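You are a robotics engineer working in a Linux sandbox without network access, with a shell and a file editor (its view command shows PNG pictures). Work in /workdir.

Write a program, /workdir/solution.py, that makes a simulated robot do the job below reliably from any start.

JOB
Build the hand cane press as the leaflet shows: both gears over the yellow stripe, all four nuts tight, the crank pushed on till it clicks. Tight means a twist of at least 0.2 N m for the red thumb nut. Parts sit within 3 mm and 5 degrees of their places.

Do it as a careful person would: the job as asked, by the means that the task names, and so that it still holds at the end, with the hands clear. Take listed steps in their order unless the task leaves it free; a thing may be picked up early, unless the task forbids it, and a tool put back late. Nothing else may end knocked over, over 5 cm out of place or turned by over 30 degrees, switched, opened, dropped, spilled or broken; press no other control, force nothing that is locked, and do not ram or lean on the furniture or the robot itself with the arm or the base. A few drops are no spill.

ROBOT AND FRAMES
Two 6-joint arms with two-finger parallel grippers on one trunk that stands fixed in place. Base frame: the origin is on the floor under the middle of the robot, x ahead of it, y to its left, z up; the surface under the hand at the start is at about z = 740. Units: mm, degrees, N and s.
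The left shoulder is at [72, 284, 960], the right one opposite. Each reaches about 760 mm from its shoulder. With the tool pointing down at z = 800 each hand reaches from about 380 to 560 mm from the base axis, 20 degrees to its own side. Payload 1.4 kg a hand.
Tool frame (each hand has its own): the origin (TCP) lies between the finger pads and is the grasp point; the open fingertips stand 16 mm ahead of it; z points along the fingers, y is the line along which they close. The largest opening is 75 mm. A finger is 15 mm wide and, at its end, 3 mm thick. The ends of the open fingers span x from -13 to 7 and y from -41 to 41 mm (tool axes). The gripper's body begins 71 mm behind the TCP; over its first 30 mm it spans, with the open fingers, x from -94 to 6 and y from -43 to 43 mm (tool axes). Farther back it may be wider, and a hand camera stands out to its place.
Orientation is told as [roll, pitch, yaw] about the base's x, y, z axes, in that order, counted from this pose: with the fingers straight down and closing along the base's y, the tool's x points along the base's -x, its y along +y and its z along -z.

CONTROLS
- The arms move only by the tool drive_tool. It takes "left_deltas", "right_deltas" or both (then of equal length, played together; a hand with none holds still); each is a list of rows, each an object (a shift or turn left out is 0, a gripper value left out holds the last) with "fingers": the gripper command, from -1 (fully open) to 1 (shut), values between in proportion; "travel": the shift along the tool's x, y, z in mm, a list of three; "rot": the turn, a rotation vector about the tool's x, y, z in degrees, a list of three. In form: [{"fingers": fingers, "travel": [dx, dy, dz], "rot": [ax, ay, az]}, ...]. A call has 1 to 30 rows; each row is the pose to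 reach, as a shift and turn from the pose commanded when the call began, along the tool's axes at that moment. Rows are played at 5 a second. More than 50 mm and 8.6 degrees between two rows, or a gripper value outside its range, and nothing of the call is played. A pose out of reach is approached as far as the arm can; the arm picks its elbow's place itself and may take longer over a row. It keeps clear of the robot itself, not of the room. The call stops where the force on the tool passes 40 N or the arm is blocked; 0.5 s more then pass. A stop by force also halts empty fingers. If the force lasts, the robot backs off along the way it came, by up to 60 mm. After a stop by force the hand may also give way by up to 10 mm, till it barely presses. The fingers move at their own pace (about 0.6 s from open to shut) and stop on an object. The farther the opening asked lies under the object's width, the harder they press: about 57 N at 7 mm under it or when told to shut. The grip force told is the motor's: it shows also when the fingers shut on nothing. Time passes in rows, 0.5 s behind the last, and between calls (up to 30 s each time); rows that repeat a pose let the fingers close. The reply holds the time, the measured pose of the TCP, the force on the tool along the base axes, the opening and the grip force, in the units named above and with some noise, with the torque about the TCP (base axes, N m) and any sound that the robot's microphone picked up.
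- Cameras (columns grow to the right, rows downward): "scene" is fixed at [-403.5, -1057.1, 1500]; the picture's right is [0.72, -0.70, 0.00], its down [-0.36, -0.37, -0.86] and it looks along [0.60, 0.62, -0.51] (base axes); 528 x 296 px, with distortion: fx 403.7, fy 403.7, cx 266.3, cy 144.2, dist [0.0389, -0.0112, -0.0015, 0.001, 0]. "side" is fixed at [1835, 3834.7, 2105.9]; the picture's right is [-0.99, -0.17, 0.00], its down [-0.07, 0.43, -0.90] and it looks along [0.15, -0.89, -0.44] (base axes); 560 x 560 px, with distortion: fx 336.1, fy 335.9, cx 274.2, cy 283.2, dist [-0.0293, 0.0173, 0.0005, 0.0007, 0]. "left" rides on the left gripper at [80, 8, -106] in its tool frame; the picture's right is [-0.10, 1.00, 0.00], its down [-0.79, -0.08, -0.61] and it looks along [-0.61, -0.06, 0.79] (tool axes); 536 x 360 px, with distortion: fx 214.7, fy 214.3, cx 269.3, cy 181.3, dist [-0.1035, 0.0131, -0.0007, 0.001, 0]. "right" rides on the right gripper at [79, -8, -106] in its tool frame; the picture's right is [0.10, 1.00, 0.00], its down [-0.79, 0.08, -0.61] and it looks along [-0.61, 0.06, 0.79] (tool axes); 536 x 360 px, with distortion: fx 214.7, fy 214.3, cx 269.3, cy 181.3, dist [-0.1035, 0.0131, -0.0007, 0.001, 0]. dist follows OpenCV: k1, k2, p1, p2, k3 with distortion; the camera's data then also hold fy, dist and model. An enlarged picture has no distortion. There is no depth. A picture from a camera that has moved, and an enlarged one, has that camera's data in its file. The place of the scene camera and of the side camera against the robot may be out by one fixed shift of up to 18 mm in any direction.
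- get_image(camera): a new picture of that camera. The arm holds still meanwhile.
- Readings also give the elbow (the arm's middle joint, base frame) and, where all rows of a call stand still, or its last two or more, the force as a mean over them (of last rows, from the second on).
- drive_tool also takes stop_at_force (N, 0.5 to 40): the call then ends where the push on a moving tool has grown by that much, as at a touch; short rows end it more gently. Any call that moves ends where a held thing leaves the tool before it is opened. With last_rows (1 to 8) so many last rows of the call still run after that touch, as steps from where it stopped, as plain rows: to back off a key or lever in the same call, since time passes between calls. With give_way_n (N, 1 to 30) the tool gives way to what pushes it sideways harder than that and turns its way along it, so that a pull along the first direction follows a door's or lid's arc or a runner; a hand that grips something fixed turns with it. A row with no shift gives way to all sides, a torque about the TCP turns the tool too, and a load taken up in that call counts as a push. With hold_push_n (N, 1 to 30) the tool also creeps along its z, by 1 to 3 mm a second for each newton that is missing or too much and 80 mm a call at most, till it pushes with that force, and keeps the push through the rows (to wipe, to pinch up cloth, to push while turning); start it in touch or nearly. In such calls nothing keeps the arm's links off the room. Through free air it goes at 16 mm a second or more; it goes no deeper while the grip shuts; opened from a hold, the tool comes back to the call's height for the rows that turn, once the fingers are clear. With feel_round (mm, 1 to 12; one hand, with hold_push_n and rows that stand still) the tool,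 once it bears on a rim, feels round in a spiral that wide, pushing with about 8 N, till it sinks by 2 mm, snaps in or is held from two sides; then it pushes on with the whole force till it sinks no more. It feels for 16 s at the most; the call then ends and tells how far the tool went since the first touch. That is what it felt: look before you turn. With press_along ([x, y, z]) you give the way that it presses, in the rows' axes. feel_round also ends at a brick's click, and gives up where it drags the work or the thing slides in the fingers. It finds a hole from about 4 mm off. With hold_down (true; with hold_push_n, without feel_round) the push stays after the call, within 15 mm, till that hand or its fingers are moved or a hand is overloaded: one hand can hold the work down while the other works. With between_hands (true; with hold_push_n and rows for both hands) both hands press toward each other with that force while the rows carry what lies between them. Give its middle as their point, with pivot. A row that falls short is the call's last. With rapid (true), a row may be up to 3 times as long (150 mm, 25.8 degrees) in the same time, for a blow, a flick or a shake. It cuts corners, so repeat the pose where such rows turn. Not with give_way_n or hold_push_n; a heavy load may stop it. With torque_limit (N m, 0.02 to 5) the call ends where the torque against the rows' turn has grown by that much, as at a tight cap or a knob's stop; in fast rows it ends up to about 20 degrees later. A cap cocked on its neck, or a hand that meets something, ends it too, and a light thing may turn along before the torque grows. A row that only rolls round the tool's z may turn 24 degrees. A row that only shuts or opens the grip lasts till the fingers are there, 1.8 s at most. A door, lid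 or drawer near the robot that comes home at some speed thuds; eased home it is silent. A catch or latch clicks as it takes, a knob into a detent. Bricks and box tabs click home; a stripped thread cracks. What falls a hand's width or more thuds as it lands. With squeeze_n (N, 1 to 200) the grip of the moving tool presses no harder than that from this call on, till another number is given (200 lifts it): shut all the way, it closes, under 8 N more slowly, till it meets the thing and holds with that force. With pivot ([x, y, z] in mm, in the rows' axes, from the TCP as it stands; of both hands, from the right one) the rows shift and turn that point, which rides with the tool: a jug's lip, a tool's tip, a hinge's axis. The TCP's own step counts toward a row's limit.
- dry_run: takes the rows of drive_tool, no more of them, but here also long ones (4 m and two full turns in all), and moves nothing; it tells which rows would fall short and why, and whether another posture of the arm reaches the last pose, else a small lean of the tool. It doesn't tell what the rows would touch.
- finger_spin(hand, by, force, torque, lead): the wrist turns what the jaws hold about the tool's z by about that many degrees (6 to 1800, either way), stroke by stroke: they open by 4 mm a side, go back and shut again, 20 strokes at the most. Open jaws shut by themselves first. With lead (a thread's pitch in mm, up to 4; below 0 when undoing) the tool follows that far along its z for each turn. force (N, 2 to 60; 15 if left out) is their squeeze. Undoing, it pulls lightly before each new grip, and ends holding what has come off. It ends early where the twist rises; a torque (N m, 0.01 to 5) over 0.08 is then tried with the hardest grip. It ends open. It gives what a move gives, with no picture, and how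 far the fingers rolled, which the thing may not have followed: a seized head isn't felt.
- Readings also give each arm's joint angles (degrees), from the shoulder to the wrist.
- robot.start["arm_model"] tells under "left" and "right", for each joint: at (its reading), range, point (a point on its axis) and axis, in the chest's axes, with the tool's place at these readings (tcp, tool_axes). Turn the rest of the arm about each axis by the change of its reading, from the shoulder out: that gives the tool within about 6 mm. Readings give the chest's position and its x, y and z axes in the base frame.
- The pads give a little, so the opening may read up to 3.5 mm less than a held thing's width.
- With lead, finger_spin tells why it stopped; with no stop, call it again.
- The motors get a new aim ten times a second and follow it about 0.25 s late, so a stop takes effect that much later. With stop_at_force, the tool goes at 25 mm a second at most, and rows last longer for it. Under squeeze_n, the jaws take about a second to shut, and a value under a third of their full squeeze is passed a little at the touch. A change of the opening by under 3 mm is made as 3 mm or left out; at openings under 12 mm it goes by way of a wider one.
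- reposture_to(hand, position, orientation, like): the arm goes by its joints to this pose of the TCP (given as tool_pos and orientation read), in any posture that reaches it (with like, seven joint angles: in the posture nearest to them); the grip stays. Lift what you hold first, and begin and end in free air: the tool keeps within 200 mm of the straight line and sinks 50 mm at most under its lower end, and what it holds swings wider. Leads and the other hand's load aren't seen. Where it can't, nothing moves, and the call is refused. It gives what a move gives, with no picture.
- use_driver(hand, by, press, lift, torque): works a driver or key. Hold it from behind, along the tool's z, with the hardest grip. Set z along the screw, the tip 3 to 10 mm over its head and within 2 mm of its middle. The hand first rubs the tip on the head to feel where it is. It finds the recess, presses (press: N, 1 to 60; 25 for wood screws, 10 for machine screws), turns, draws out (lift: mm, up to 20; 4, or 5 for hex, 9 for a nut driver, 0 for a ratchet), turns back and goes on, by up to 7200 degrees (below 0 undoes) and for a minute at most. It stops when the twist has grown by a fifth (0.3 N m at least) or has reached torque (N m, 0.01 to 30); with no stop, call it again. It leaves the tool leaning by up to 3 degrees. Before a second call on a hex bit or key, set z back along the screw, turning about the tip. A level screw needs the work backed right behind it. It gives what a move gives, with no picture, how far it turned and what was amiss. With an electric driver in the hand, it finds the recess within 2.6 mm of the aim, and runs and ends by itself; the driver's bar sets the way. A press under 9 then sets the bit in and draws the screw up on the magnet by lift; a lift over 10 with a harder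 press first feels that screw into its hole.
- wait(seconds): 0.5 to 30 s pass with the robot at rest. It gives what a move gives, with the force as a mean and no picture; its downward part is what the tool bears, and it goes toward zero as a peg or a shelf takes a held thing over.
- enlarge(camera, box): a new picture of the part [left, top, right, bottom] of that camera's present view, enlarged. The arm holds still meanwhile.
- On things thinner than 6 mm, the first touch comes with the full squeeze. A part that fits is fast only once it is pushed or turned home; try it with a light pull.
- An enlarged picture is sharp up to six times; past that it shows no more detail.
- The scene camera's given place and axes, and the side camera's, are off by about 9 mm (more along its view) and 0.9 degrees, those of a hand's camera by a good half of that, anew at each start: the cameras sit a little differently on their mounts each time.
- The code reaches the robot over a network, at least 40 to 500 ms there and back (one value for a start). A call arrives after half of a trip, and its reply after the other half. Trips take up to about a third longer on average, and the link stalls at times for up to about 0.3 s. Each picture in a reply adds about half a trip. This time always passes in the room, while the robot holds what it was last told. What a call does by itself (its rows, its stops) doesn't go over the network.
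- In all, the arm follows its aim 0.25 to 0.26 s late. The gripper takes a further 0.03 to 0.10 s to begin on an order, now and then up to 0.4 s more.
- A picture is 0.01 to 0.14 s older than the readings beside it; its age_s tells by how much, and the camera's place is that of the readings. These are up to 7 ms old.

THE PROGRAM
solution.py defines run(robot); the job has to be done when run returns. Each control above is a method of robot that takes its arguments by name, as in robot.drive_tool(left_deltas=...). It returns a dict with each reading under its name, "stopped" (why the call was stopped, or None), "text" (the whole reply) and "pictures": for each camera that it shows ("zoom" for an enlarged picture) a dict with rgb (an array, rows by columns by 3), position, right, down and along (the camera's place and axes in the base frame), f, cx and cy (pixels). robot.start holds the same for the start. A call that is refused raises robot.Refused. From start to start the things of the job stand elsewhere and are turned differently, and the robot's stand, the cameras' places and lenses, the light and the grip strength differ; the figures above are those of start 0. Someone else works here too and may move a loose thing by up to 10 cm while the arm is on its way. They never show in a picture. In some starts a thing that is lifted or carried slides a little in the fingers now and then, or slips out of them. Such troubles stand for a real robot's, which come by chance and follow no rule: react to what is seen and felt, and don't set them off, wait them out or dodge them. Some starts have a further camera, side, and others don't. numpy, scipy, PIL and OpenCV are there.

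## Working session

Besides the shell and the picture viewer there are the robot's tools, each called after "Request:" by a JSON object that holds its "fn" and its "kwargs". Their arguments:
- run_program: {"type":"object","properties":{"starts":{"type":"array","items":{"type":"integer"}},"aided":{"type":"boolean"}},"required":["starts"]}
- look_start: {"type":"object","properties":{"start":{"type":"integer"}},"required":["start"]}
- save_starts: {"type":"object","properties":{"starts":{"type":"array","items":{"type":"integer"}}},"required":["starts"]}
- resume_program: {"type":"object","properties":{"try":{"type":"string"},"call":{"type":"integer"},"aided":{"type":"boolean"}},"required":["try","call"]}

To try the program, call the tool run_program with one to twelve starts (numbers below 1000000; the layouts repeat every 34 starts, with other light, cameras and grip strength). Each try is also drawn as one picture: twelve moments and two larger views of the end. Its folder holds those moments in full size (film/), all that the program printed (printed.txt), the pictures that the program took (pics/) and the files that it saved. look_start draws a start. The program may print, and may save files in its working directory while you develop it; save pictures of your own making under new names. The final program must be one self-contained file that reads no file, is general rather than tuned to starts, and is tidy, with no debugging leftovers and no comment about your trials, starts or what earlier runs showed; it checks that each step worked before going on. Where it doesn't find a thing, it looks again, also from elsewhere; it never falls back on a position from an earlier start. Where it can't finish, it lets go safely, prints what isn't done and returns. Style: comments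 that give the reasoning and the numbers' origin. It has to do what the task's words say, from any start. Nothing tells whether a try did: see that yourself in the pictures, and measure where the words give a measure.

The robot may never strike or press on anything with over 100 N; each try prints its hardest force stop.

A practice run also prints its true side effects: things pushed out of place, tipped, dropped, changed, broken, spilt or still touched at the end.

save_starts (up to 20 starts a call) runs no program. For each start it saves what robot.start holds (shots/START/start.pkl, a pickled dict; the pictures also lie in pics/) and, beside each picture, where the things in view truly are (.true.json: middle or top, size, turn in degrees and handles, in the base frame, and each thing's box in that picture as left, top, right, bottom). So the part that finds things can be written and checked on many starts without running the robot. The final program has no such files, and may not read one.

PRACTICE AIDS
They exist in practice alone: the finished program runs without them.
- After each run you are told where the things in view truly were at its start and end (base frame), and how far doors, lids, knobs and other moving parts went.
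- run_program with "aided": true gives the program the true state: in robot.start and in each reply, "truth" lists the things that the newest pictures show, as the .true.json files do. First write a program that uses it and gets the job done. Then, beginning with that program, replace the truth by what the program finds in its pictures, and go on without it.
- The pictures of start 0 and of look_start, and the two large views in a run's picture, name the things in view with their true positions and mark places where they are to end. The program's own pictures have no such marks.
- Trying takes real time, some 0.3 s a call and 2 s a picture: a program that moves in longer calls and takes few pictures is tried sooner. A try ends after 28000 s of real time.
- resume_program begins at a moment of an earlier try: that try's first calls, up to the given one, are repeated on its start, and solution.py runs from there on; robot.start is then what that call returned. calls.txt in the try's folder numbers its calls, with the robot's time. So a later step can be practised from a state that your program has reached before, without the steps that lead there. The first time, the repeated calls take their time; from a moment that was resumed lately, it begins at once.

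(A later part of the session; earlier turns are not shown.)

```bash
cd /workdir; cat src/20_shape.py src/40_models.py
```

```text
# ----------------------------------------------------------------------------
# Solid models: unions of convex pieces, with their edges and surface sampled
# ----------------------------------------------------------------------------
def box(x, y, z):
    return np.array(list(itertools.product(x, y, z)), float)


def prism(axis, span, outline):
    """A convex outline in the two other coordinates, drawn out along an axis."""
    k = 'xyz'.index(axis)
    return np.vstack([np.insert(np.array(outline, float), k, s, axis=1) for s in span])


def circle(radius, middle=(0, 0), sides=20):
    a = np.arange(sides) * 2 * np.pi / sides
    return radius * np.c_[np.cos(a), np.sin(a)] + middle


def lathe(axis, profile, middle=(0, 0), sides=20):
    """A convex body of revolution; profile lists (place along the axis, radius)."""
    return np.vstack([prism(axis, [s], circle(r, middle, sides)) for s, r in profile])


def mirrored(pieces, axis):
    flip = np.where(np.arange(3) == 'xyz'.index(axis), -1, 1)
    return list(pieces) + [p * flip for p in pieces]


class Shape:
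    """pieces: corner arrays of convex solids. marks: (closed outline, normal) drawn on a face.

    pitch is the distance between the sample points on edges; the surface gets one per 2 pitches.
    """

    def __init__(self, pieces, marks=(), pitch=2.0, shiny=False):
        self.pieces, self.corners = pieces, np.vstack(list(pieces) + [m for m, _ in marks])
        self.middle = (self.corners.min(0) + self.corners.max(0)) / 2
        self.radius = norm(self.corners - self.middle).max()
        planes, edges, faces, first = [], [], [], 0
        for piece in pieces:
            hull = ConvexHull(piece)
            n = hull.equations[:, :3]
            planes.append(np.unique(hull.equations.round(5) + 0.0, axis=0))
            faces += [(piece[s], m) for s, m in zip(hull.simplices, n)]
            for i, (simplex, beside) in enumerate(zip(hull.simplices, hull.neighbors)):
                for k, j in enumerate(beside):
                    if j > i and n[i] @ n[j] < 0.9995:
                        edges.append([*(np.delete(simplex, k) + first), *n[i], *n[j]])
            first += len(piece)
        self.planes = np.vstack(planes).astype(np.float32)
        self.firsts = np.cumsum([0] + [len(p) for p in planes[:-1]])
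        for outline, n in marks:
            edges += [[first + i, first + (i + 1) % len(outline), *n, *n] for i in range(len(outline))]
            first += len(outline)
        self._sample_edges(np.array(edges), pitch)
        self._sample_surface(faces, 2 * pitch)
        self.plain = np.ones(len(self.points), bool)      # edges that have the part's own colour
        self.probes = box(*zip(self.corners.min(0), self.corners.max(0)))
        self.shiny, self.views = shiny, {}

    def _sample_edges(self, edges, pitch):
        ends = edges[:, :2].astype(int)
        count = np.maximum(1, np.round(norm(np.diff(self.corners[ends], axis=1)[:, 0]) / pitch)).astype(int)
        which = np.repeat(np.arange(len(edges)), count)
        part = np.concatenate([(np.arange(n) + 0.5) / n for n in count])[:, None]
        a, b = self.corners[ends[which, 0]], self.corners[ends[which, 1]]
        p, n1, n2 = a + part * (b - a), edges[which, 2:5], edges[which, 5:8]
        # Where two pieces join, an edge of one is no edge of the whole: there is matter beside it.
        out, side = unit(n1 + n2), unit(n1 - n2)
        free = np.ones(len(p), bool)
        for probe in (out, n1 + 0.6 * side, n2 - 0.6 * side):
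            free &= self.distance(p + 0.3 * probe) > 0.02
        self.ends, self.part = ends[which][free], part[free]
        self.points, self.tangents, self.n1, self.n2 = p[free], unit(b - a)[free], n1[free], n2[free]
        bend = np.sum(self.n1 * self.n2, axis=1)
        # Facets of a round face meet at under 32 degrees and show only as its outline.
        self.sharp = (bend < 0.85) | (bend > 0.9999)

    def _sample_surface(self, faces, pitch):
        corners, normals = np.array([f for f, _ in faces]), np.array([n for _, n in faces])
        area = norm(np.cross(corners[:, 1] - corners[:, 0], corners[:, 2] - corners[:, 0])) / 2
        n = int(area.sum() / pitch ** 2) + 1
        which = np.searchsorted(np.cumsum(area), (np.arange(n) + 0.5) * area.sum() / n)
        weights = np.random.default_rng(0).dirichlet([1, 1, 1], n)
        p = np.einsum('nk,nkj->nj', weights, corners[which])
        outer = self.distance(p + 0.3 * normals[which]) > 0.02
        self.skin, self.skin_normals = p[outer], normals[which][outer]

    def distance(self, points):
        """How far points are from the solid (negative inside); errs on the near side at corners."""
        d = np.asarray(points, np.float32) @ self.planes[:, :3].T + self.planes[:, 3]
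        return np.maximum.reduceat(d, self.firsts, axis=-1).min(-1)

    def hides(self, points, eye, grown):
        """For each point, whether the solid, grown by so many mm, lies between it and the eye."""
        ray = points - eye
        along = np.clip(ray @ (self.middle - eye) / np.sum(ray * ray, axis=1), 0, 1)
        near = norm(eye + along[:, None] * ray - self.middle) < self.radius + abs(grown)
        hidden = np.zeros(len(points), bool)
        if near.any():
            at_point = points[near].astype(np.float32) @ self.planes[:, :3].T + (self.planes[:, 3] - grown)
            at_eye = (self.planes[:, :3] @ eye + self.planes[:, 3] - grown).astype(np.float32)
            with np.errstate(divide='ignore', invalid='ignore'):
                t = at_point / (at_point - at_eye)
            enter = np.where(at_point > 0, np.where(at_eye > 0, 2, t), 0)
            leave = np.where((at_eye > 0) & (at_point <= 0), t, 1)
            hidden[near] = (np.maximum.reduceat(enter, self.firsts, axis=1)
                            < np.minimum.reduceat(leave, self.firsts, axis=1)).any(1)
        return hidden

    def seen_edges(self, eye, most=None):
        """Edge samples that an eye (in the shape's axes) sees, and which of them are outline."""
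        view = unit(eye - self.points)
        f1, f2 = np.sum(view * self.n1, axis=1), np.sum(view * self.n2, axis=1)
        outline = (f1 > 0) != (f2 > 0)
        seen = np.flatnonzero(outline | (self.sharp & (f1 > 0.12) & (f2 > 0.12)))
        if most and len(seen) > 2 * most:
            seen = seen[np.linspace(0, len(seen) - 1, 2 * most).astype(int)]
        seen = seen[~self.hides(self.points[seen], eye, -0.05)]
        return seen, outline[seen]

    def seen_skin(self, eye, most):
        seen = np.flatnonzero(np.sum(unit(eye - self.skin) * self.skin_normals, axis=1) > 0.2)
        if len(seen) > most:
            seen = seen[np.linspace(0, len(seen) - 1, most).astype(int)]
        return seen[~self.hides(self.skin[seen], eye, -0.05)]

    def coloured(self, skin, up):
        """Which surface samples show the part's own colour: the sides of a shiny part mirror the table."""
        return np.sum(self.skin_normals[skin] * up[..., None, :], axis=-1) > (0.5 if self.shiny else -2)

    def view(self, direction):
        """Even draws of the edge, outline and surface samples seen from about this direction."""
        key = tuple(np.round(unit(direction) * 4).astype(int))
        if key not in self.views:
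            eye = self.middle + unit(np.array(key) + (0.03, 0.05, 0.07)) * (200 + 2 * self.radius)
            edges, outline = self.seen_edges(eye, 150)
            self.views[key] = [a[np.linspace(0, len(a) - 1, n).astype(int)] for a, n in
                               ((edges, 64), (edges[outline], 32), (self.seen_skin(eye, 80), 24))]
        return self.views[key]


# ----------------------------------------------------------------------------
# The kit. Sizes were measured in enlarged pictures of the parts.
# Press axes: origin under the middle of the base, x along the rollers to the
# crank, y away from the feed side, z up. Each part's axes are those of the
# press when it is in its place, with the origin in its middle.
# ----------------------------------------------------------------------------
TABLE_Z = 740.0
BOARD = 8.0           # thickness of the two boards that the parts lie on
CHEEK_X = 64.0        # middle of a cheek
STUD_Y, STUD_TOP, POST_TOP = 30.0, 181.5, 153.0
PIN_Y, PIN_TOP, PIER_TOP = -59.2, 103.7, 86.9
FLOOR_TOP, WALL_TOP = 14.4, 43.5


def face_circle(axis, place, radius, middle, facing, sides=16):
    return prism(axis, [place], circle(radius, middle, sides)), np.eye(3)['xyz'.index(axis)] * facing


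def frame_shape():
    x = (CHEEK_X - 7.7, CHEEK_X + 7.7)
    post = prism('x', x, [(16.3, WALL_TOP), (41.7, WALL_TOP), (41.7, POST_TOP), (20.3, POST_TOP), (16.3, POST_TOP - 4)])
    stud = lathe('z', [(POST_TOP, 3.7), (STUD_TOP - 0.7, 3.7), (STUD_TOP, 3.2)], (CHEEK_X, STUD_Y), 16)
    pin = lathe('z', [(PIER_TOP, 3.7), (PIN_TOP - 3.9, 3.7), (PIN_TOP, 2)], (CHEEK_X, PIN_Y), 16)
    wall = prism('x', x, [(-71.9, FLOOR_TOP), (72.4, FLOOR_TOP), (57.8, WALL_TOP), (-71.9, WALL_TOP)])
    pier = box(x, (-71.9, -41.7), (WALL_TOP, PIER_TOP))
    gusset = prism('x', x, [(41.7, WALL_TOP), (57.8, WALL_TOP), (41.7, 88.9)])
    cheek = mirrored([post, stud], 'y') + [pin, wall, pier, gusset]
    rails = mirrored([box((-30.4, 30.4), (28.2, 34), (FLOOR_TOP, 16.8))], 'y')
    stripe = prism('z', [FLOOR_TOP], [(-96.2, -75), (-77.6, -75), (-77.6, 75), (-96.2, 75)])
    shape = Shape(mirrored(cheek, 'x') + rails + [box((-99.3, 99.3), (-77.5, 77.5), (2.3, FLOOR_TOP))], [(stripe, UP)], 3.0)
    x, y, z = shape.points.T
    shape.plain = (z < np.where(y < -50, PIER_TOP, POST_TOP) + 0.1) & (x > -75)      # not steel, not the stripe
    return shape


def block_shape(half, saddle_up, saddle_down):
    """A web between the posts with a flange on each face, and half-round saddles for the shafts."""
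    a = np.radians([0, 22.5, 45, 67.5, 90])
    ys, depths = [*(7.5 * np.sin(a)), 15.3], [*(7.5 * np.cos(a)), 0]
    slices = [prism('x', (-12.6, 12.6), [(ys[k], z) for k in (i, i + 1) for z in
                                        (half - saddle_up * depths[k], saddle_down * depths[k] - half)])
              for i in range(5)]
    return Shape(mirrored(slices + mirrored([box((8.7, 12.6), (15.3, 19.9), (-half, half))], 'x'), 'y'), pitch=1.0)


def bridge_shape():
    """Its long edges say nothing of where it ends, so the holes get many samples."""
    holes = [face_circle('z', 6.8 * s, 5, (0, STUD_Y * t), s, 40) for s in (1, -1) for t in (1, -1)]
    return Shape([box((-11, 11), (-43.9, 43.9), (-6.8, 6.8))], holes, 2.2, shiny=True)


def nut_shape():
    """A red body with twelve ribs on a brass boss. Its distance is told from its size, so the ribs count."""
    rib = np.array([(12.2, -3.27), (13.5, 0), (12.2, 3.27)])
    ribs = [prism('z', (-4, 8), np.vstack([rib, -rib])) @ rot('z', a) for a in range(0, 180, 30)]
    shape = Shape(ribs + [lathe('z', [(-8, 7.8), (-4, 7.8)], sides=24)], [face_circle('z', 8 * s, 4.1, (0, 0), s) for s in (1, -1)], 1.0)
    shape.plain = shape.points[:, 2] > -4.1
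    shape.sharp &= np.abs(shape.tangents[:, 2]) < 0.5      # the ribs are shaded as if round
    return shape


def feed_shape():
    holes = [face_circle('z', z, 5, (CHEEK_X * t, 0), s) for s, z in ((1, -7.4), (-1, -12)) for t in (1, -1)]
    fins = mirrored([box((18.1, 23.8), (-15.3, 15.3), (-7.4, 11.3))], 'x')
    return Shape([box((-74, 74), (-15.3, 15.3), (-12, -7.4))] + fins, holes, 1.5)


def pan_shape():
    def wall(low, high):
        return np.array([(*p, -13.3) for p in low] + [(*p, 13.3) for p in high])
    side = wall(itertools.product((-52.8, 52.8), (26.2, 27.3)), itertools.product((-54, 54), (27.3, 28.4)))
    end = wall(itertools.product((51.7, 52.8), (-27.3, 27.3)), itertools.product((52.9, 54), (-28.4, 28.4)))
    return Shape(mirrored([side], 'y') + mirrored([end], 'x') + [box((-52.8, 52.8), (-27.3, 27.3), (-13.3, -12))], pitch=1.5, shiny=True)


def strainer_shape():
    feet = mirrored(mirrored([box((38, 42), (14, 18), (-10.5, -3.5))], 'x'), 'y')
    return Shape([box((-49, 49), (-24, 24), (-3.5, -2)), box((-20, 20), (-1.5, 1.5), (-2, 10.6))] + feet, pitch=1.5)


def roller_shape(end):
    return Shape([lathe('x', [(-92, 26.5), (-80, 26.5)], sides=32), lathe('x', [(-50.2, 23), (50.2, 23)], sides=32),
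                  lathe('x', [(-80, 6.8), (end - 1, 6.8), (end, 6)], sides=16)], [face_circle('x', -92, 7, (0, 0), -1)])


def crank_shape():
    """The origin is the mouth of the socket; the arm hangs down."""
    end = (0, -73.3)
    return Shape([lathe('x', [(0, 11.7), (1, 12.7), (23.3, 12.7), (24.3, 11.7)], sides=24),
                  box((1.6, 7.3), (-7.8, 7.8), (end[1], 0)), lathe('x', [(1.3, 10.2), (8.2, 10.2)], end),
                  lathe('x', [(8.2, 7.8), (22, 10.2), (56.2, 10.2), (58.9, 6)], end)],
                 [face_circle('x', 0, 8.4, (0, 0), -1)], 1.5)


# One finger in tool axes, from its inner face: z, lowest x, highest x, thickness at these two, set-back.
FINGER = np.array([(13.3, -5.1, 6.1, 1.0, 2.5, 0), (3.7, -14.2, 6.2, 1.1, 4.2, 0), (-13.7, -28.4, 6.7, 5.5, 7.2, 0.7),
                   (-32.7, -44.1, 7.2, 12.1, 14.7, 1.8), (-50.7, -64.5, 6.3, 21.5, 23.4, 1.5), (-64.7, -95, 6.9, 25.6, 28, 0.9)])


def finger_pieces(opening):
    cuts = [np.array([(lo, back, z), (hi, back, z), (hi, t_hi, z), (lo, t_lo, z)]) + (0, opening / 2, 0)
            for z, lo, hi, t_lo, t_hi, back in FINGER]
    return [np.vstack(cuts[i:i + 2]) for i in range(len(cuts) - 1)]
```

```bash
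cd /workdir; cat src/50_vision.py src/60_hand.py
```

```text
# ----------------------------------------------------------------------------
# Pictures, and fitting a shape's edges to them
# ----------------------------------------------------------------------------
def ramp(value, zero, one):
    return np.clip((value - zero) / (one - zero), 0, 1)


# Each camera's gains are set so that the table top shows as TABLE_RGB. Colours are then told by
# x = log(red / green), y = log(green / blue) and brightness v; wood has x 0.1 to 0.4, y 0.25 to 0.65.
TABLE_RGB = np.array([160.0, 117, 80])
COLOURS = {
    'green': lambda x, y, v: ramp(x, -0.1, -0.3) * ramp(y, 0.0, 0.15),
    'red': lambda x, y, v: ramp(x - 0.3 * y, 0.5, 0.75),
    'brass': lambda x, y, v: ramp(y, 0.62, 0.8) * ramp(x, 0.1, 0.2) * ramp(x, 1.0, 0.8),
    'yellow': lambda x, y, v: ramp(y, 0.62, 0.8) * ramp(x - 0.1 * y, 0.18, 0.08),
    'grey': lambda x, y, v: ramp(np.abs(y), 0.28, 0.16) * ramp(np.abs(x), 0.25, 0.15),
    'white': lambda x, y, v: COLOURS['grey'](x, y, v) * ramp(v, 80, 130),
    'dark': lambda x, y, v: ramp(v, 90, 65) * ramp(y, 0.75, 0.6) * ramp(np.abs(x - 0.2), 0.5, 0.35),
    'grey or dark': lambda x, y, v: np.maximum(COLOURS['grey'](x, y, v), COLOURS['dark'](x, y, v)),
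    'green or red': lambda x, y, v: np.maximum(COLOURS['green'](x, y, v), COLOURS['red'](x, y, v)),
    'wood': lambda x, y, v: ramp(np.abs(y - 0.46), 0.28, 0.2) * ramp(np.abs(x - 0.27), 0.26, 0.2) * ramp(v, 55, 75),
    'board': lambda x, y, v: COLOURS['wood'](x, y, v) * ramp(y - 1.8 * x, -0.04, 0.04),
}


def camera_pose(data):
    u, _, v = np.linalg.svd(np.array([data['right'], data['down'], data['along']]).T)
    return pose(data['position'], u @ v)


def sample(image, u):
    u = u.astype(np.float32)
    return cv2.remap(image, u[..., 0], u[..., 1], cv2.INTER_LINEAR, borderMode=cv2.BORDER_REPLICATE)


class Picture:
    """An enlarged (so undistorted) picture. camera: its best known pose; screens: what hides the view."""

    def __init__(self, data, camera, screens, gains):
        self.camera, self.eye, self.screens, self.gains = camera, camera[:3, 3], list(screens), gains
        self.f, self.middle = data['f'], np.array([data['cx'], data['cy']])
        self.rgb = cv2.GaussianBlur(data['rgb'].astype(np.float32), (0, 0), 0.9)
        self.size = np.array(self.rgb.shape[1::-1])
        self.gx = cv2.Sobel(self.rgb, cv2.CV_32F, 1, 0, ksize=3, scale=1 / 8)
        self.gy = cv2.Sobel(self.rgb, cv2.CV_32F, 0, 1, ksize=3, scale=1 / 8)
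        self.maps = {}

    def project(self, points):
        X = (points - self.eye) @ self.camera[:3, :3]
        depth = np.maximum(X[..., 2], 1.0)
        return X[..., :2] / depth[..., None] * self.f + self.middle, depth

    def ray(self, u):
        x = (np.asarray(u) - self.middle) / self.f
        return np.concatenate([x, np.ones_like(x[..., :1])], -1) @ self.camera[:3, :3].T

    def on_level(self, u, z):
        ray = self.ray(u)
        return self.eye + ray * ((z - self.eye[2]) / np.minimum(ray[..., 2], -0.02))[..., None]

    def inside(self, u, margin=2):
        return np.all((u >= margin) & (u <= self.size - 1 - margin), axis=-1)

    def shows(self, points, screens=()):
        u, depth = self.project(points)
        seen = self.inside(u) & (depth > 20)
        screens = [*self.screens, *screens]
        if screens and seen.any():
            # Only a screen whose ball comes near the bundle of rays needs the full test.
            middle = points[seen].mean(0)
            ray, balls = middle - self.eye, np.array([T[:3, :3] @ shape.middle + T[:3, 3] for shape, T, _ in screens])
            apart = norm(self.eye + np.clip((balls - self.eye) @ ray / (ray @ ray), 0, 1)[:, None] * ray - balls)
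            for (shape, T, grown), room in zip(screens, apart - norm(points[seen] - middle).max()):
                if room < shape.radius + 3:
                    back = inv(T)
                    seen[seen] = ~shape.hides(apply(back, points[seen]), apply(back, self.eye), grown)
        return seen

    def colour(self, name):
        """How well each pixel suits a colour, from 0 to 1."""
        if name not in self.maps:
            r, g, b = (self.rgb * self.gains + 6).astype(np.float32).transpose(2, 0, 1)
            self.maps[name] = COLOURS[name](np.log(r / g), np.log(g / b), np.maximum(r, g))
        return self.maps[name]

    def shrunk(self, image, scale):
        return cv2.resize(image, None, fx=scale, fy=scale, interpolation=cv2.INTER_AREA)

    def ridges(self, scale):
        """Edge strength in 8 directions, shrunk and smeared so that a rough guess still meets it."""
        if scale in self.maps:
            return self.maps[scale]
        fine = min(1.0, 3 * scale)
        rgb = self.shrunk(self.rgb, fine)
        gx, gy = [cv2.Sobel(rgb, cv2.CV_32F, *d, ksize=3, scale=1 / 8) / (rgb + 25) for d in ((1, 0), (0, 1))]
        xx, xy, yy = (gx * gx).sum(2), (gx * gy).sum(2), (gy * gy).sum(2)
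        maps, size = [], self.shrunk(self.rgb, scale).shape[1::-1]
        for a in np.arange(8) * np.pi / 8:
            along = np.maximum(float(np.cos(a) ** 2) * xx + float(np.sin(2 * a)) * xy + float(np.sin(a) ** 2) * yy, 0)
            e = np.maximum(np.sqrt(along) - 1.5 * np.sqrt(np.maximum(xx + yy - along, 0)), 0)
            e = cv2.dilate((e / (e + 0.04)).astype(np.float32), np.ones((5, 5)))
            maps.append(cv2.resize(e, size, interpolation=cv2.INTER_AREA))
        return self.maps.setdefault(scale, np.array(maps))


class Edges:
    """A shape's edge samples that a picture should show, with the picture's edges near each."""

    def __init__(self, picture, shape, T, reach, colour=None, screens=(), most=400):
        k, outline = shape.seen_edges(apply(inv(T), picture.eye), most)
        X = apply(T, shape.points[k])
        u, depth = picture.project(X)
        tangent = picture.project(X + 0.1 * shape.tangents[k] @ T[:3, :3].T)[0] - u
        keep = picture.shows(X, screens) & (norm(tangent) * depth / picture.f > 0.025)
        self.share = keep.mean() if len(k) else 0.0
        self.index, self.outline, self.X, self.u, depth, tangent = [a[keep] for a in (k, outline, X, u, depth, unit(tangent))]
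        self.count = len(self.index)
        if not self.count:
            return
        n = np.c_[tangent[:, 1], -tangent[:, 0]]
        out = picture.project(self.X + 0.1 * (shape.n1 + shape.n2)[self.index] @ T[:3, :3].T)[0] - self.u
        self.n = n * np.where(np.sum(out * n, axis=1) < 0, -1, 1)[:, None]
        x = (self.u - picture.middle) / picture.f
        # Pixels along the normal for each mm and degree that the shape is nudged.
        J = (np.c_[self.n, -np.sum(self.n * x, axis=1)] * (picture.f / depth)[:, None]) @ picture.camera[:3, :3].T
        self.J = np.c_[J, np.radians(np.cross(self.X - T[:3, 3], J))]
        # A shiny part shows its own colour only on faces that look up.
        normals = np.stack([shape.n1[self.index], shape.n2[self.index]]) @ T[:3, :3].T
        tinted = np.any((np.sum(normals * (picture.eye - self.X), axis=-1) > 0) & (normals[..., 2] > 0.5), axis=0)
        self._search(picture, reach, colour, shape.plain[self.index] & (tinted | (not shape.shiny)), shape.shiny)

    def _search(self, picture, reach, colour, plain, shiny):
        steps = np.arange(-reach - 1, reach + 2)
        n = self.n[:, None].astype(np.float32)
        grid = self.u[:, None] + steps[:, None] * n
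        gx, gy = sample(picture.gx, grid), sample(picture.gy, grid)
        along, across = gx * n[..., :1] + gy * n[..., 1:], gx * n[..., 1:] - gy * n[..., :1]
        # The place of an edge comes from the plain gradient, its weight from the contrast.
        size = norm(along)
        a, b, c = size[:, :-2], size[:, 1:-1], size[:, 2:]
        peak = (b >= a) & (b > c)
        offset = steps[1:-1] + np.where(peak, 0.5 * (a - c) / np.minimum(a - 2 * b + c, -1e-6), 0)
        level = sample(picture.rgb, grid) + 25
        e = np.maximum(norm(along / level) - 1.2 * norm(across / level) - 0.004, 0)[:, 1:-1] * peak
        weight = e / (e + 0.04)
        if colour:
            inner, outer = [sample(picture.colour(colour), grid[:, 1:-1] + s * n) for s in (-3, 3)]
            suits = np.where(self.outline[:, None], inner * (1 - 0.5 * outer), (np.maximum if shiny else np.minimum)(inner, outer))
            weight = weight * np.where(plain[:, None], 0.1 + 0.9 * suits, 1)
        best = np.argsort(-weight, axis=1)[:, :4]
        self.offset, self.weight = np.take_along_axis(offset, best, 1), np.take_along_axis(weight, best, 1)

    def solve(self, widths, stiffness, pull):
        """The nudge that best lays the samples on edges, each choosing softly among its candidates."""
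        step = np.zeros(6)
        for width in widths:
            p = self.weight * np.exp(-0.5 * ((self.offset - (self.J @ step)[:, None]) / width) ** 2)
            total = p.sum(1)
            self.met = total / (total + 0.1)
            self.aim = (p * self.offset).sum(1) / (total + 1e-9)
            self.trust = 0.2 * self.met / width ** 2      # neighbouring samples err alike: one in five counts
            self.information = (self.J.T * self.trust) @ self.J
            step = np.linalg.solve(self.information + stiffness, (self.J.T * self.trust) @ self.aim + stiffness @ pull)
        return step


def springs(mm, degrees, axes=None):
    """Stiffness of a belief about a pose that is good to so many mm and degrees along the given axes."""
    K = np.diag(1 / np.r_[np.broadcast_to(mm, 3), np.broadcast_to(degrees, 3)] ** 2.0)
    if axes is None:
        return K
    R = np.kron(np.eye(2), axes)
    return R @ K @ R.T


def fit(picture, shape, T, stiffness, reaches, colour=None, screens=(), belief=None, most=400):
    """Refines pose T. Returns it with the share of its visible edges that were met, and those edges."""
    belief = T if belief is None else belief
    for reach in reaches:
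        edges = Edges(picture, shape, T, reach, colour, screens, most)
        if edges.count < 20:
            return T, 0.0, edges
        T = nudge(T, edges.solve(np.geomspace(reach / 2, max(reach / 5, 0.9), 4), stiffness, gap(T, belief)))
    return T, edges.met.mean(), edges


def guesses(picture, shape, colour, poses, window, count, grain=0.1):
    """Slides each pose over the picture by up to window radii; returns the best few that differ.

    The score adds edges met and the part's colour inside its outline, less that colour just outside.
    """
    middles = poses[:, :3, :3] @ shape.middle + poses[:, :3, 3]
    radius = shape.radius * picture.f / max(np.median(picture.project(middles)[1]), 60)
    scale = min(1.0, 1.25 ** -round(np.log(grain * radius) / np.log(1.25)))      # in steps, so that the maps are shared
    half = int(np.ceil(window * radius * scale))
    tint = picture.shrunk(picture.colour(colour), scale)
    maps = np.concatenate([picture.ridges(scale), tint[None]])
    maps = np.pad((maps * 255).astype(np.uint8), ((0, 0), (2 * half + 1,) * 2, (2 * half + 1,) * 2), constant_values=40)
    windows = np.lib.stride_tricks.sliding_window_view(maps, (2 * half + 1,) * 2, axis=(1, 2))

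    def project(points):
        return (picture.project(points @ poses[:, :3, :3].transpose(0, 2, 1) + poses[:, None, :3, 3])[0] + 0.5) * scale - 0.5

    def mean(layer, u, counted=None):
        x, y = [np.clip(np.round(u[..., k]).astype(int) + half + 1, 0, windows.shape[2 - k] - 1) for k in (0, 1)]
        counted = np.ones(x.shape, bool) if counted is None else counted
        total = (windows[layer, y, x] * counted[..., None, None]).sum(1, dtype=np.uint16)
        return total / (255.0 * np.maximum(counted.sum(1), 1))[:, None, None]

    views = [shape.view(d) for d in np.einsum('nji,nj->ni', poses[:, :3, :3], picture.eye - middles)]
    edge, rim, skin = [np.array(a) for a in zip(*views)]
    u = project(shape.points[edge])
    t = project(shape.points[edge] + shape.tangents[edge]) - u
    score = mean(np.round(np.arctan2(-t[..., 0], t[..., 1]) * 8 / np.pi).astype(int) % 8, u)
    u = project(shape.points[rim])
    out = unit(project(shape.points[rim] + shape.n1[rim] + shape.n2[rim]) - u)
    inner = mean(8, project(shape.skin[skin]), shape.coloured(skin, poses[:, 2, :3]))
    score += 0.4 * (inner + (inner if shape.shiny else mean(8, u - out)) - mean(8, u + 1.5 * out))
    score = score.reshape(len(poses), -1)
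    found = []
    for i in np.argsort(-score.max(1))[:20 * count]:
        slid = np.array(np.divmod(score[i].argmax(), 2 * half + 1))[::-1] - half
        T = poses[i].copy()
        T[:3, 3] += picture.camera[:3, :2] @ slid * picture.project(middles[i])[1] / (scale * picture.f)
        if all(norm(apply(T, shape.probes) - apply(other, shape.probes)).max() > 0.3 * shape.radius for other in found):
            found.append(T)
        if len(found) == count:
            break
    return found


# ----------------------------------------------------------------------------
# One arm with its gripper and camera. All poses here are true ones, as far as
# they are known; the motors' readings differ from them by self.error(q).
# ----------------------------------------------------------------------------
WIDEST = 75.0
# How far each joint's aim has to lead before friction lets it move, in degrees (from the readings).
DEADBAND = np.array([0.3, 0.8, 0.65, 0.6, 0.55, 0.55])
# Shaking the aim to and fro, less each row, leaves the joints in the middle of their dead bands.
# The signs make the joints' effects on the tool partly cancel.
SHAKE = DEADBAND * (1, 1, -1, -1, 1, 1)
FADING = (2.5, -2.2, 1.9, -1.6, 1.3, -1.0, 0.7, 0.0)
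GIVE = np.degrees(1 / np.array([80, 80, 80, 10, 10, 10.0]))      # degrees that a joint yields for each N m
FINGER_SHAPES = [Shape([p * (1, s, 1) for p in finger_pieces(0)], pitch=30) for s in (1, -1)]
BODY_SHAPE = Shape([box((-94, 8), (-45, 45), (-101, -65))], pitch=30)


class Mishap(Exception):
    """A try has gone wrong, but another may work."""


class Hand:
    def __init__(self, robot, name):
        self.robot, self.name, self.side, self.reply = robot, name, SIDES[name], robot.start
        self.optics = robot.start['pictures'][name]
        self.told_mount = inv(self.read_pose()) @ camera_pose(self.optics)
        self.mount = self.told_mount        # the camera in tool axes
        self.gains = np.ones(3)             # the camera's colour correction
        self.offsets = np.zeros(6)          # true joint angles less read ones
        self.bias = np.zeros(6)             # what the aims must lead by at rest, beyond the load's share
        self.weight = 0.0                   # of the load, in N
        self.push = np.zeros(3)             # the force that the load is to press with, in N
        self.command = self.read_pose()
        self.read_q = joints(self.side, self.command)
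        self.stopped = None
        self.part, self.held = None, None   # what it carries, and that part's pose in tool axes
        self.width = 0.0                    # the opening when it took that part
        self.slipped_at = None              # where it was when a part last slipped
        self.retreat = []                   # tool poses that lead out of the press, the last one first

    # -- state ---------------------------------------------------------------
    def reading(self, key):
        return np.array(self.reply[f'{self.name}_{key}'], float)

    def read_pose(self):
        axes = Rotation.from_euler('xyz', self.reading('orientation'), degrees=True).as_matrix()
        return pose(self.reading('tool_pos'), axes @ TOOL_DOWN)

    def error(self, q):
        return self.offsets + sag(q)

    @property
    def q(self):
        return self.read_q + self.error(self.read_q)

    def droop(self, q):
        """How far the motors' aim has to lie beyond posture q to bear the load and to push there.

        The joints are soft, so this pushes straight where an aim beyond the work would bend the wrist.
        """
        force = self.weight * UP + self.push
        if not force.any():
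            return self.bias
        point = 14 * UP if self.part is None else self.held[:3, 3]      # the fingertips, or the load's middle
        return self.bias + GIVE * np.degrees(levers(self.side, q, point) @ force / 1000)

    @property
    def tool(self):
        return forward(self.side, self.q)

    @property
    def opening(self):
        return float(self.reading('opening'))

    def take(self, reply, command):
        self.reply, self.stopped = reply, reply['stopped']
        self.read_q = joints(self.side, self.read_pose())
        self.command = self.read_pose() if self.stopped or command is None else command

    # -- motion --------------------------------------------------------------
    def rows(self, aims, opening=None):
        """drive_tool rows for a list of joint aims, and the command that they end at."""
        poses = forward(self.side, np.array([q - self.error(q) + self.droop(q) for q in aims]))
        rows = [{'travel': D[:3, 3].tolist(), 'rot': rotvec(D[:3, :3]).tolist()} for D in inv(self.command) @ poses]
        if opening is not None:
            for row in rows:
                row['fingers'] = float(np.clip(1 - 2 * opening / WIDEST, -1, 1))
        return rows, poses[-1]

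    def spaced(self, aims, rapid=False):
        """The aims with more put in between where a row would be too long for drive_tool."""
        last, longer = joints(self.side, self.command), 3 if rapid else 1
        last, out = last + self.error(last) - self.droop(last), []
        for q in aims:
            for n in itertools.count(1):
                steps = np.linspace(last, q, n + 1)
                T = forward(self.side, steps + [self.droop(s) for s in steps])
                if norm(np.diff(T[:, :3, 3], axis=0)).max() < 46 * longer and max(
                        norm(rotvec(a[:3, :3].T @ b[:3, :3])) for a, b in zip(T, T[1:])) < 7.9 * longer:
                    break
            out += list(steps[1:])
            last = q
        return out

    def play(self, aims, opening=None, **options):
        """Plays joint aims, one a row. False if the robot stopped on the way."""
        aims = self.spaced(aims, options.get('rapid'))
        for i in range(0, len(aims), 30):
            rows, command = self.rows(aims[i:i + 30], opening)
            self.take(self.robot.drive_tool(**{self.name + '_deltas': rows}, **options), command)
            if self.part and (self.opening < self.width - 2.5 or 'left the tool' in str(self.stopped)):
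                self.slipped_at, self.width = self.tool[:3, 3], self.opening
                raise Mishap(f'the {self.part.kind.name} slipped')
            if self.stopped:
                return False
        return True

    def led(self, path):
        """Aims for a path of joint angles: each joint that has to move is led by its dead band."""
        aims, stuck = [], self.q
        for q in path:
            moves = np.abs(q - stuck) > 0.12
            aims.append(q + DEADBAND * np.sign(q - stuck) * moves)
            stuck = np.where(moves, q, stuck)
        return aims

    def straight(self, start, end, mm=25, degrees=5):
        return joints(self.side, np.array(line(start, end, mm, degrees)))

    def glide(self, T, mm=25, opening=None, **options):
        return self.play(self.led(self.straight(self.tool, T, mm)), opening, **options)

    def back_out(self):
        self.push = np.zeros(3)
        if self.retreat:
            corners = [self.tool] + self.retreat[::-1]
            self.play(self.led(np.vstack([self.straight(a, b, 8) for a, b in zip(corners, corners[1:])])))
            self.retreat = []

    def settle(self, T, within=1.0, tries=3, fading=FADING):
        """Brings the tool to rest at T by the readings, as near as friction allows. Returns the distance left."""
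        q = joints(self.side, T)
        for _ in range(tries):
            if norm(gap(self.tool, T)[:3]) < within or not self.play([q + k * SHAKE for k in fading]):
                break
            self.bias = np.clip(self.bias + 0.4 * (q - self.q), -1, 1)
        return norm(gap(self.tool, T)[:3])

    def rattle(self, T, push, shakes=(1.5, -1.5, 1.5, -1.5, 0)):
        """Aims at T, pushes (N) and shakes: the joints don't stick, and what it holds finds a hole 2 mm off."""
        self.push = push
        self.play([joints(self.side, T) + k * SHAKE for k in shakes])
        self.push = np.zeros(3)

    def relax(self):
        """Aims where the arm stands, so that it no longer pushes or carries anything."""
        self.push, self.weight = np.zeros(3), 0.0
        self.play([self.q] * 2)

    @staticmethod
    def squared(held, planned):
        """A part's pose in the hand once the pads have centred it and turned it square to them."""
        R = least_turn(held[:3, :3] @ planned[1, :3], Y_AXIS) @ held[:3, :3]
        pinched = inv(planned)[:3, 3]
        return pose(apply(held, pinched) * (1, 0, 1) - R @ pinched, R)

    def grip(self, opening, **options):
        """Moves the fingers alone; such a row lasts till they are there."""
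        row = {'fingers': float(np.clip(1 - 2 * opening / WIDEST, -1, 1))}
        self.take(self.robot.drive_tool(**{self.name + '_deltas': [row]}, **options), self.command)

    def resync(self):
        """Gives the arm an absolute aim where it stands, so that the command is known again."""
        T = self.read_pose()
        angles = Rotation.from_matrix(T[:3, :3] @ TOOL_DOWN).as_euler('xyz', degrees=True)
        self.take(self.robot.reposture_to(hand=self.name, position=T[:3, 3].tolist(), orientation=angles.tolist()), T)

    # -- sight ---------------------------------------------------------------
    def screens(self, tool, grown=1.0):
        half = self.opening / 2
        return [(FINGER_SHAPES[0], tool @ shift(y=half), grown), (FINGER_SHAPES[1], tool @ shift(y=-half), grown),
                (BODY_SHAPE, tool, 3.0)]

    def look(self, points=None, margin=15):
        """An enlarged picture round the points with so many mm to spare, or of the whole view."""
        size = np.array(self.optics['rgb'].shape[1::-1])
        low, high = np.zeros(2), size
        if points is not None:
            X = apply(inv(self.tool @ self.mount), np.atleast_2d(points))
            depth = np.maximum(X[:, 2:], 40)
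            x = np.clip(np.vstack([(X[:, :2] + s * margin) / depth for s in (-1, 1)]), -1.5, 1.5)
            r2, (k1, k2) = np.sum(x * x, axis=1, keepdims=True), self.optics['dist'][:2]
            u = x * (1 + k1 * r2 + k2 * r2 ** 2) * self.optics['f'] + (self.optics['cx'], self.optics['cy'])
            low, high = np.clip(u.min(0), 0, size), np.clip(u.max(0), 0, size)
            half = np.maximum((high - low) / 2, (45, 30))      # six times enlarged is the most that is sharp
            middle = np.clip((low + high) / 2, half, size - half)
            low, high = middle - half, middle + half
        data = self.robot.enlarge(camera=self.name, box=[int(round(v)) for v in (*low, *high)])['pictures']['zoom']
        # The picture's own camera pose is fresher than the last reply's readings.
        self.read_q = joints(self.side, camera_pose(data) @ inv(self.told_mount))
        tool = self.tool
        return Picture(data, tool @ self.mount, self.screens(tool), self.gains)

    def find_mount(self):
        """Learns where the camera truly sits on the hand from where it sees the fingers."""
        fingers = Shape(mirrored(finger_pieces(self.opening), 'y'))
        tool = self.tool
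        picture = self.look(apply(tool, fingers.corners[fingers.corners[:, 2] > -50]), 8)
        picture.screens = [(BODY_SHAPE, tool, 3.0)]
        # The mounts are off by some 5 mm and half a degree.
        T, score, _ = fit(picture, fingers, tool, springs(4, 0.5), (24, 16, 10, 6, 4), 'dark', most=600)
        self.mount = inv(T) @ picture.camera
        return score


def drive_both(hands, aims, openings=(None, None), **options):
    """Plays a list of aims for each hand together; the shorter list waits at its end."""
    aims = [hand.spaced(a) for hand, a in zip(hands, aims)]
    count = max(len(a) for a in aims)
    aims = [a + a[-1:] * (count - len(a)) for a in aims]
    for i in range(0, count, 30):
        calls = [hand.rows(a[i:i + 30], o) for hand, a, o in zip(hands, aims, openings)]
        reply = hands[0].robot.drive_tool(**{h.name + '_deltas': rows for h, (rows, _) in zip(hands, calls)}, **options)
        for hand, (_, command) in zip(hands, calls):
            hand.take(reply, command)
        if reply['stopped']:
            return False
    return True
```

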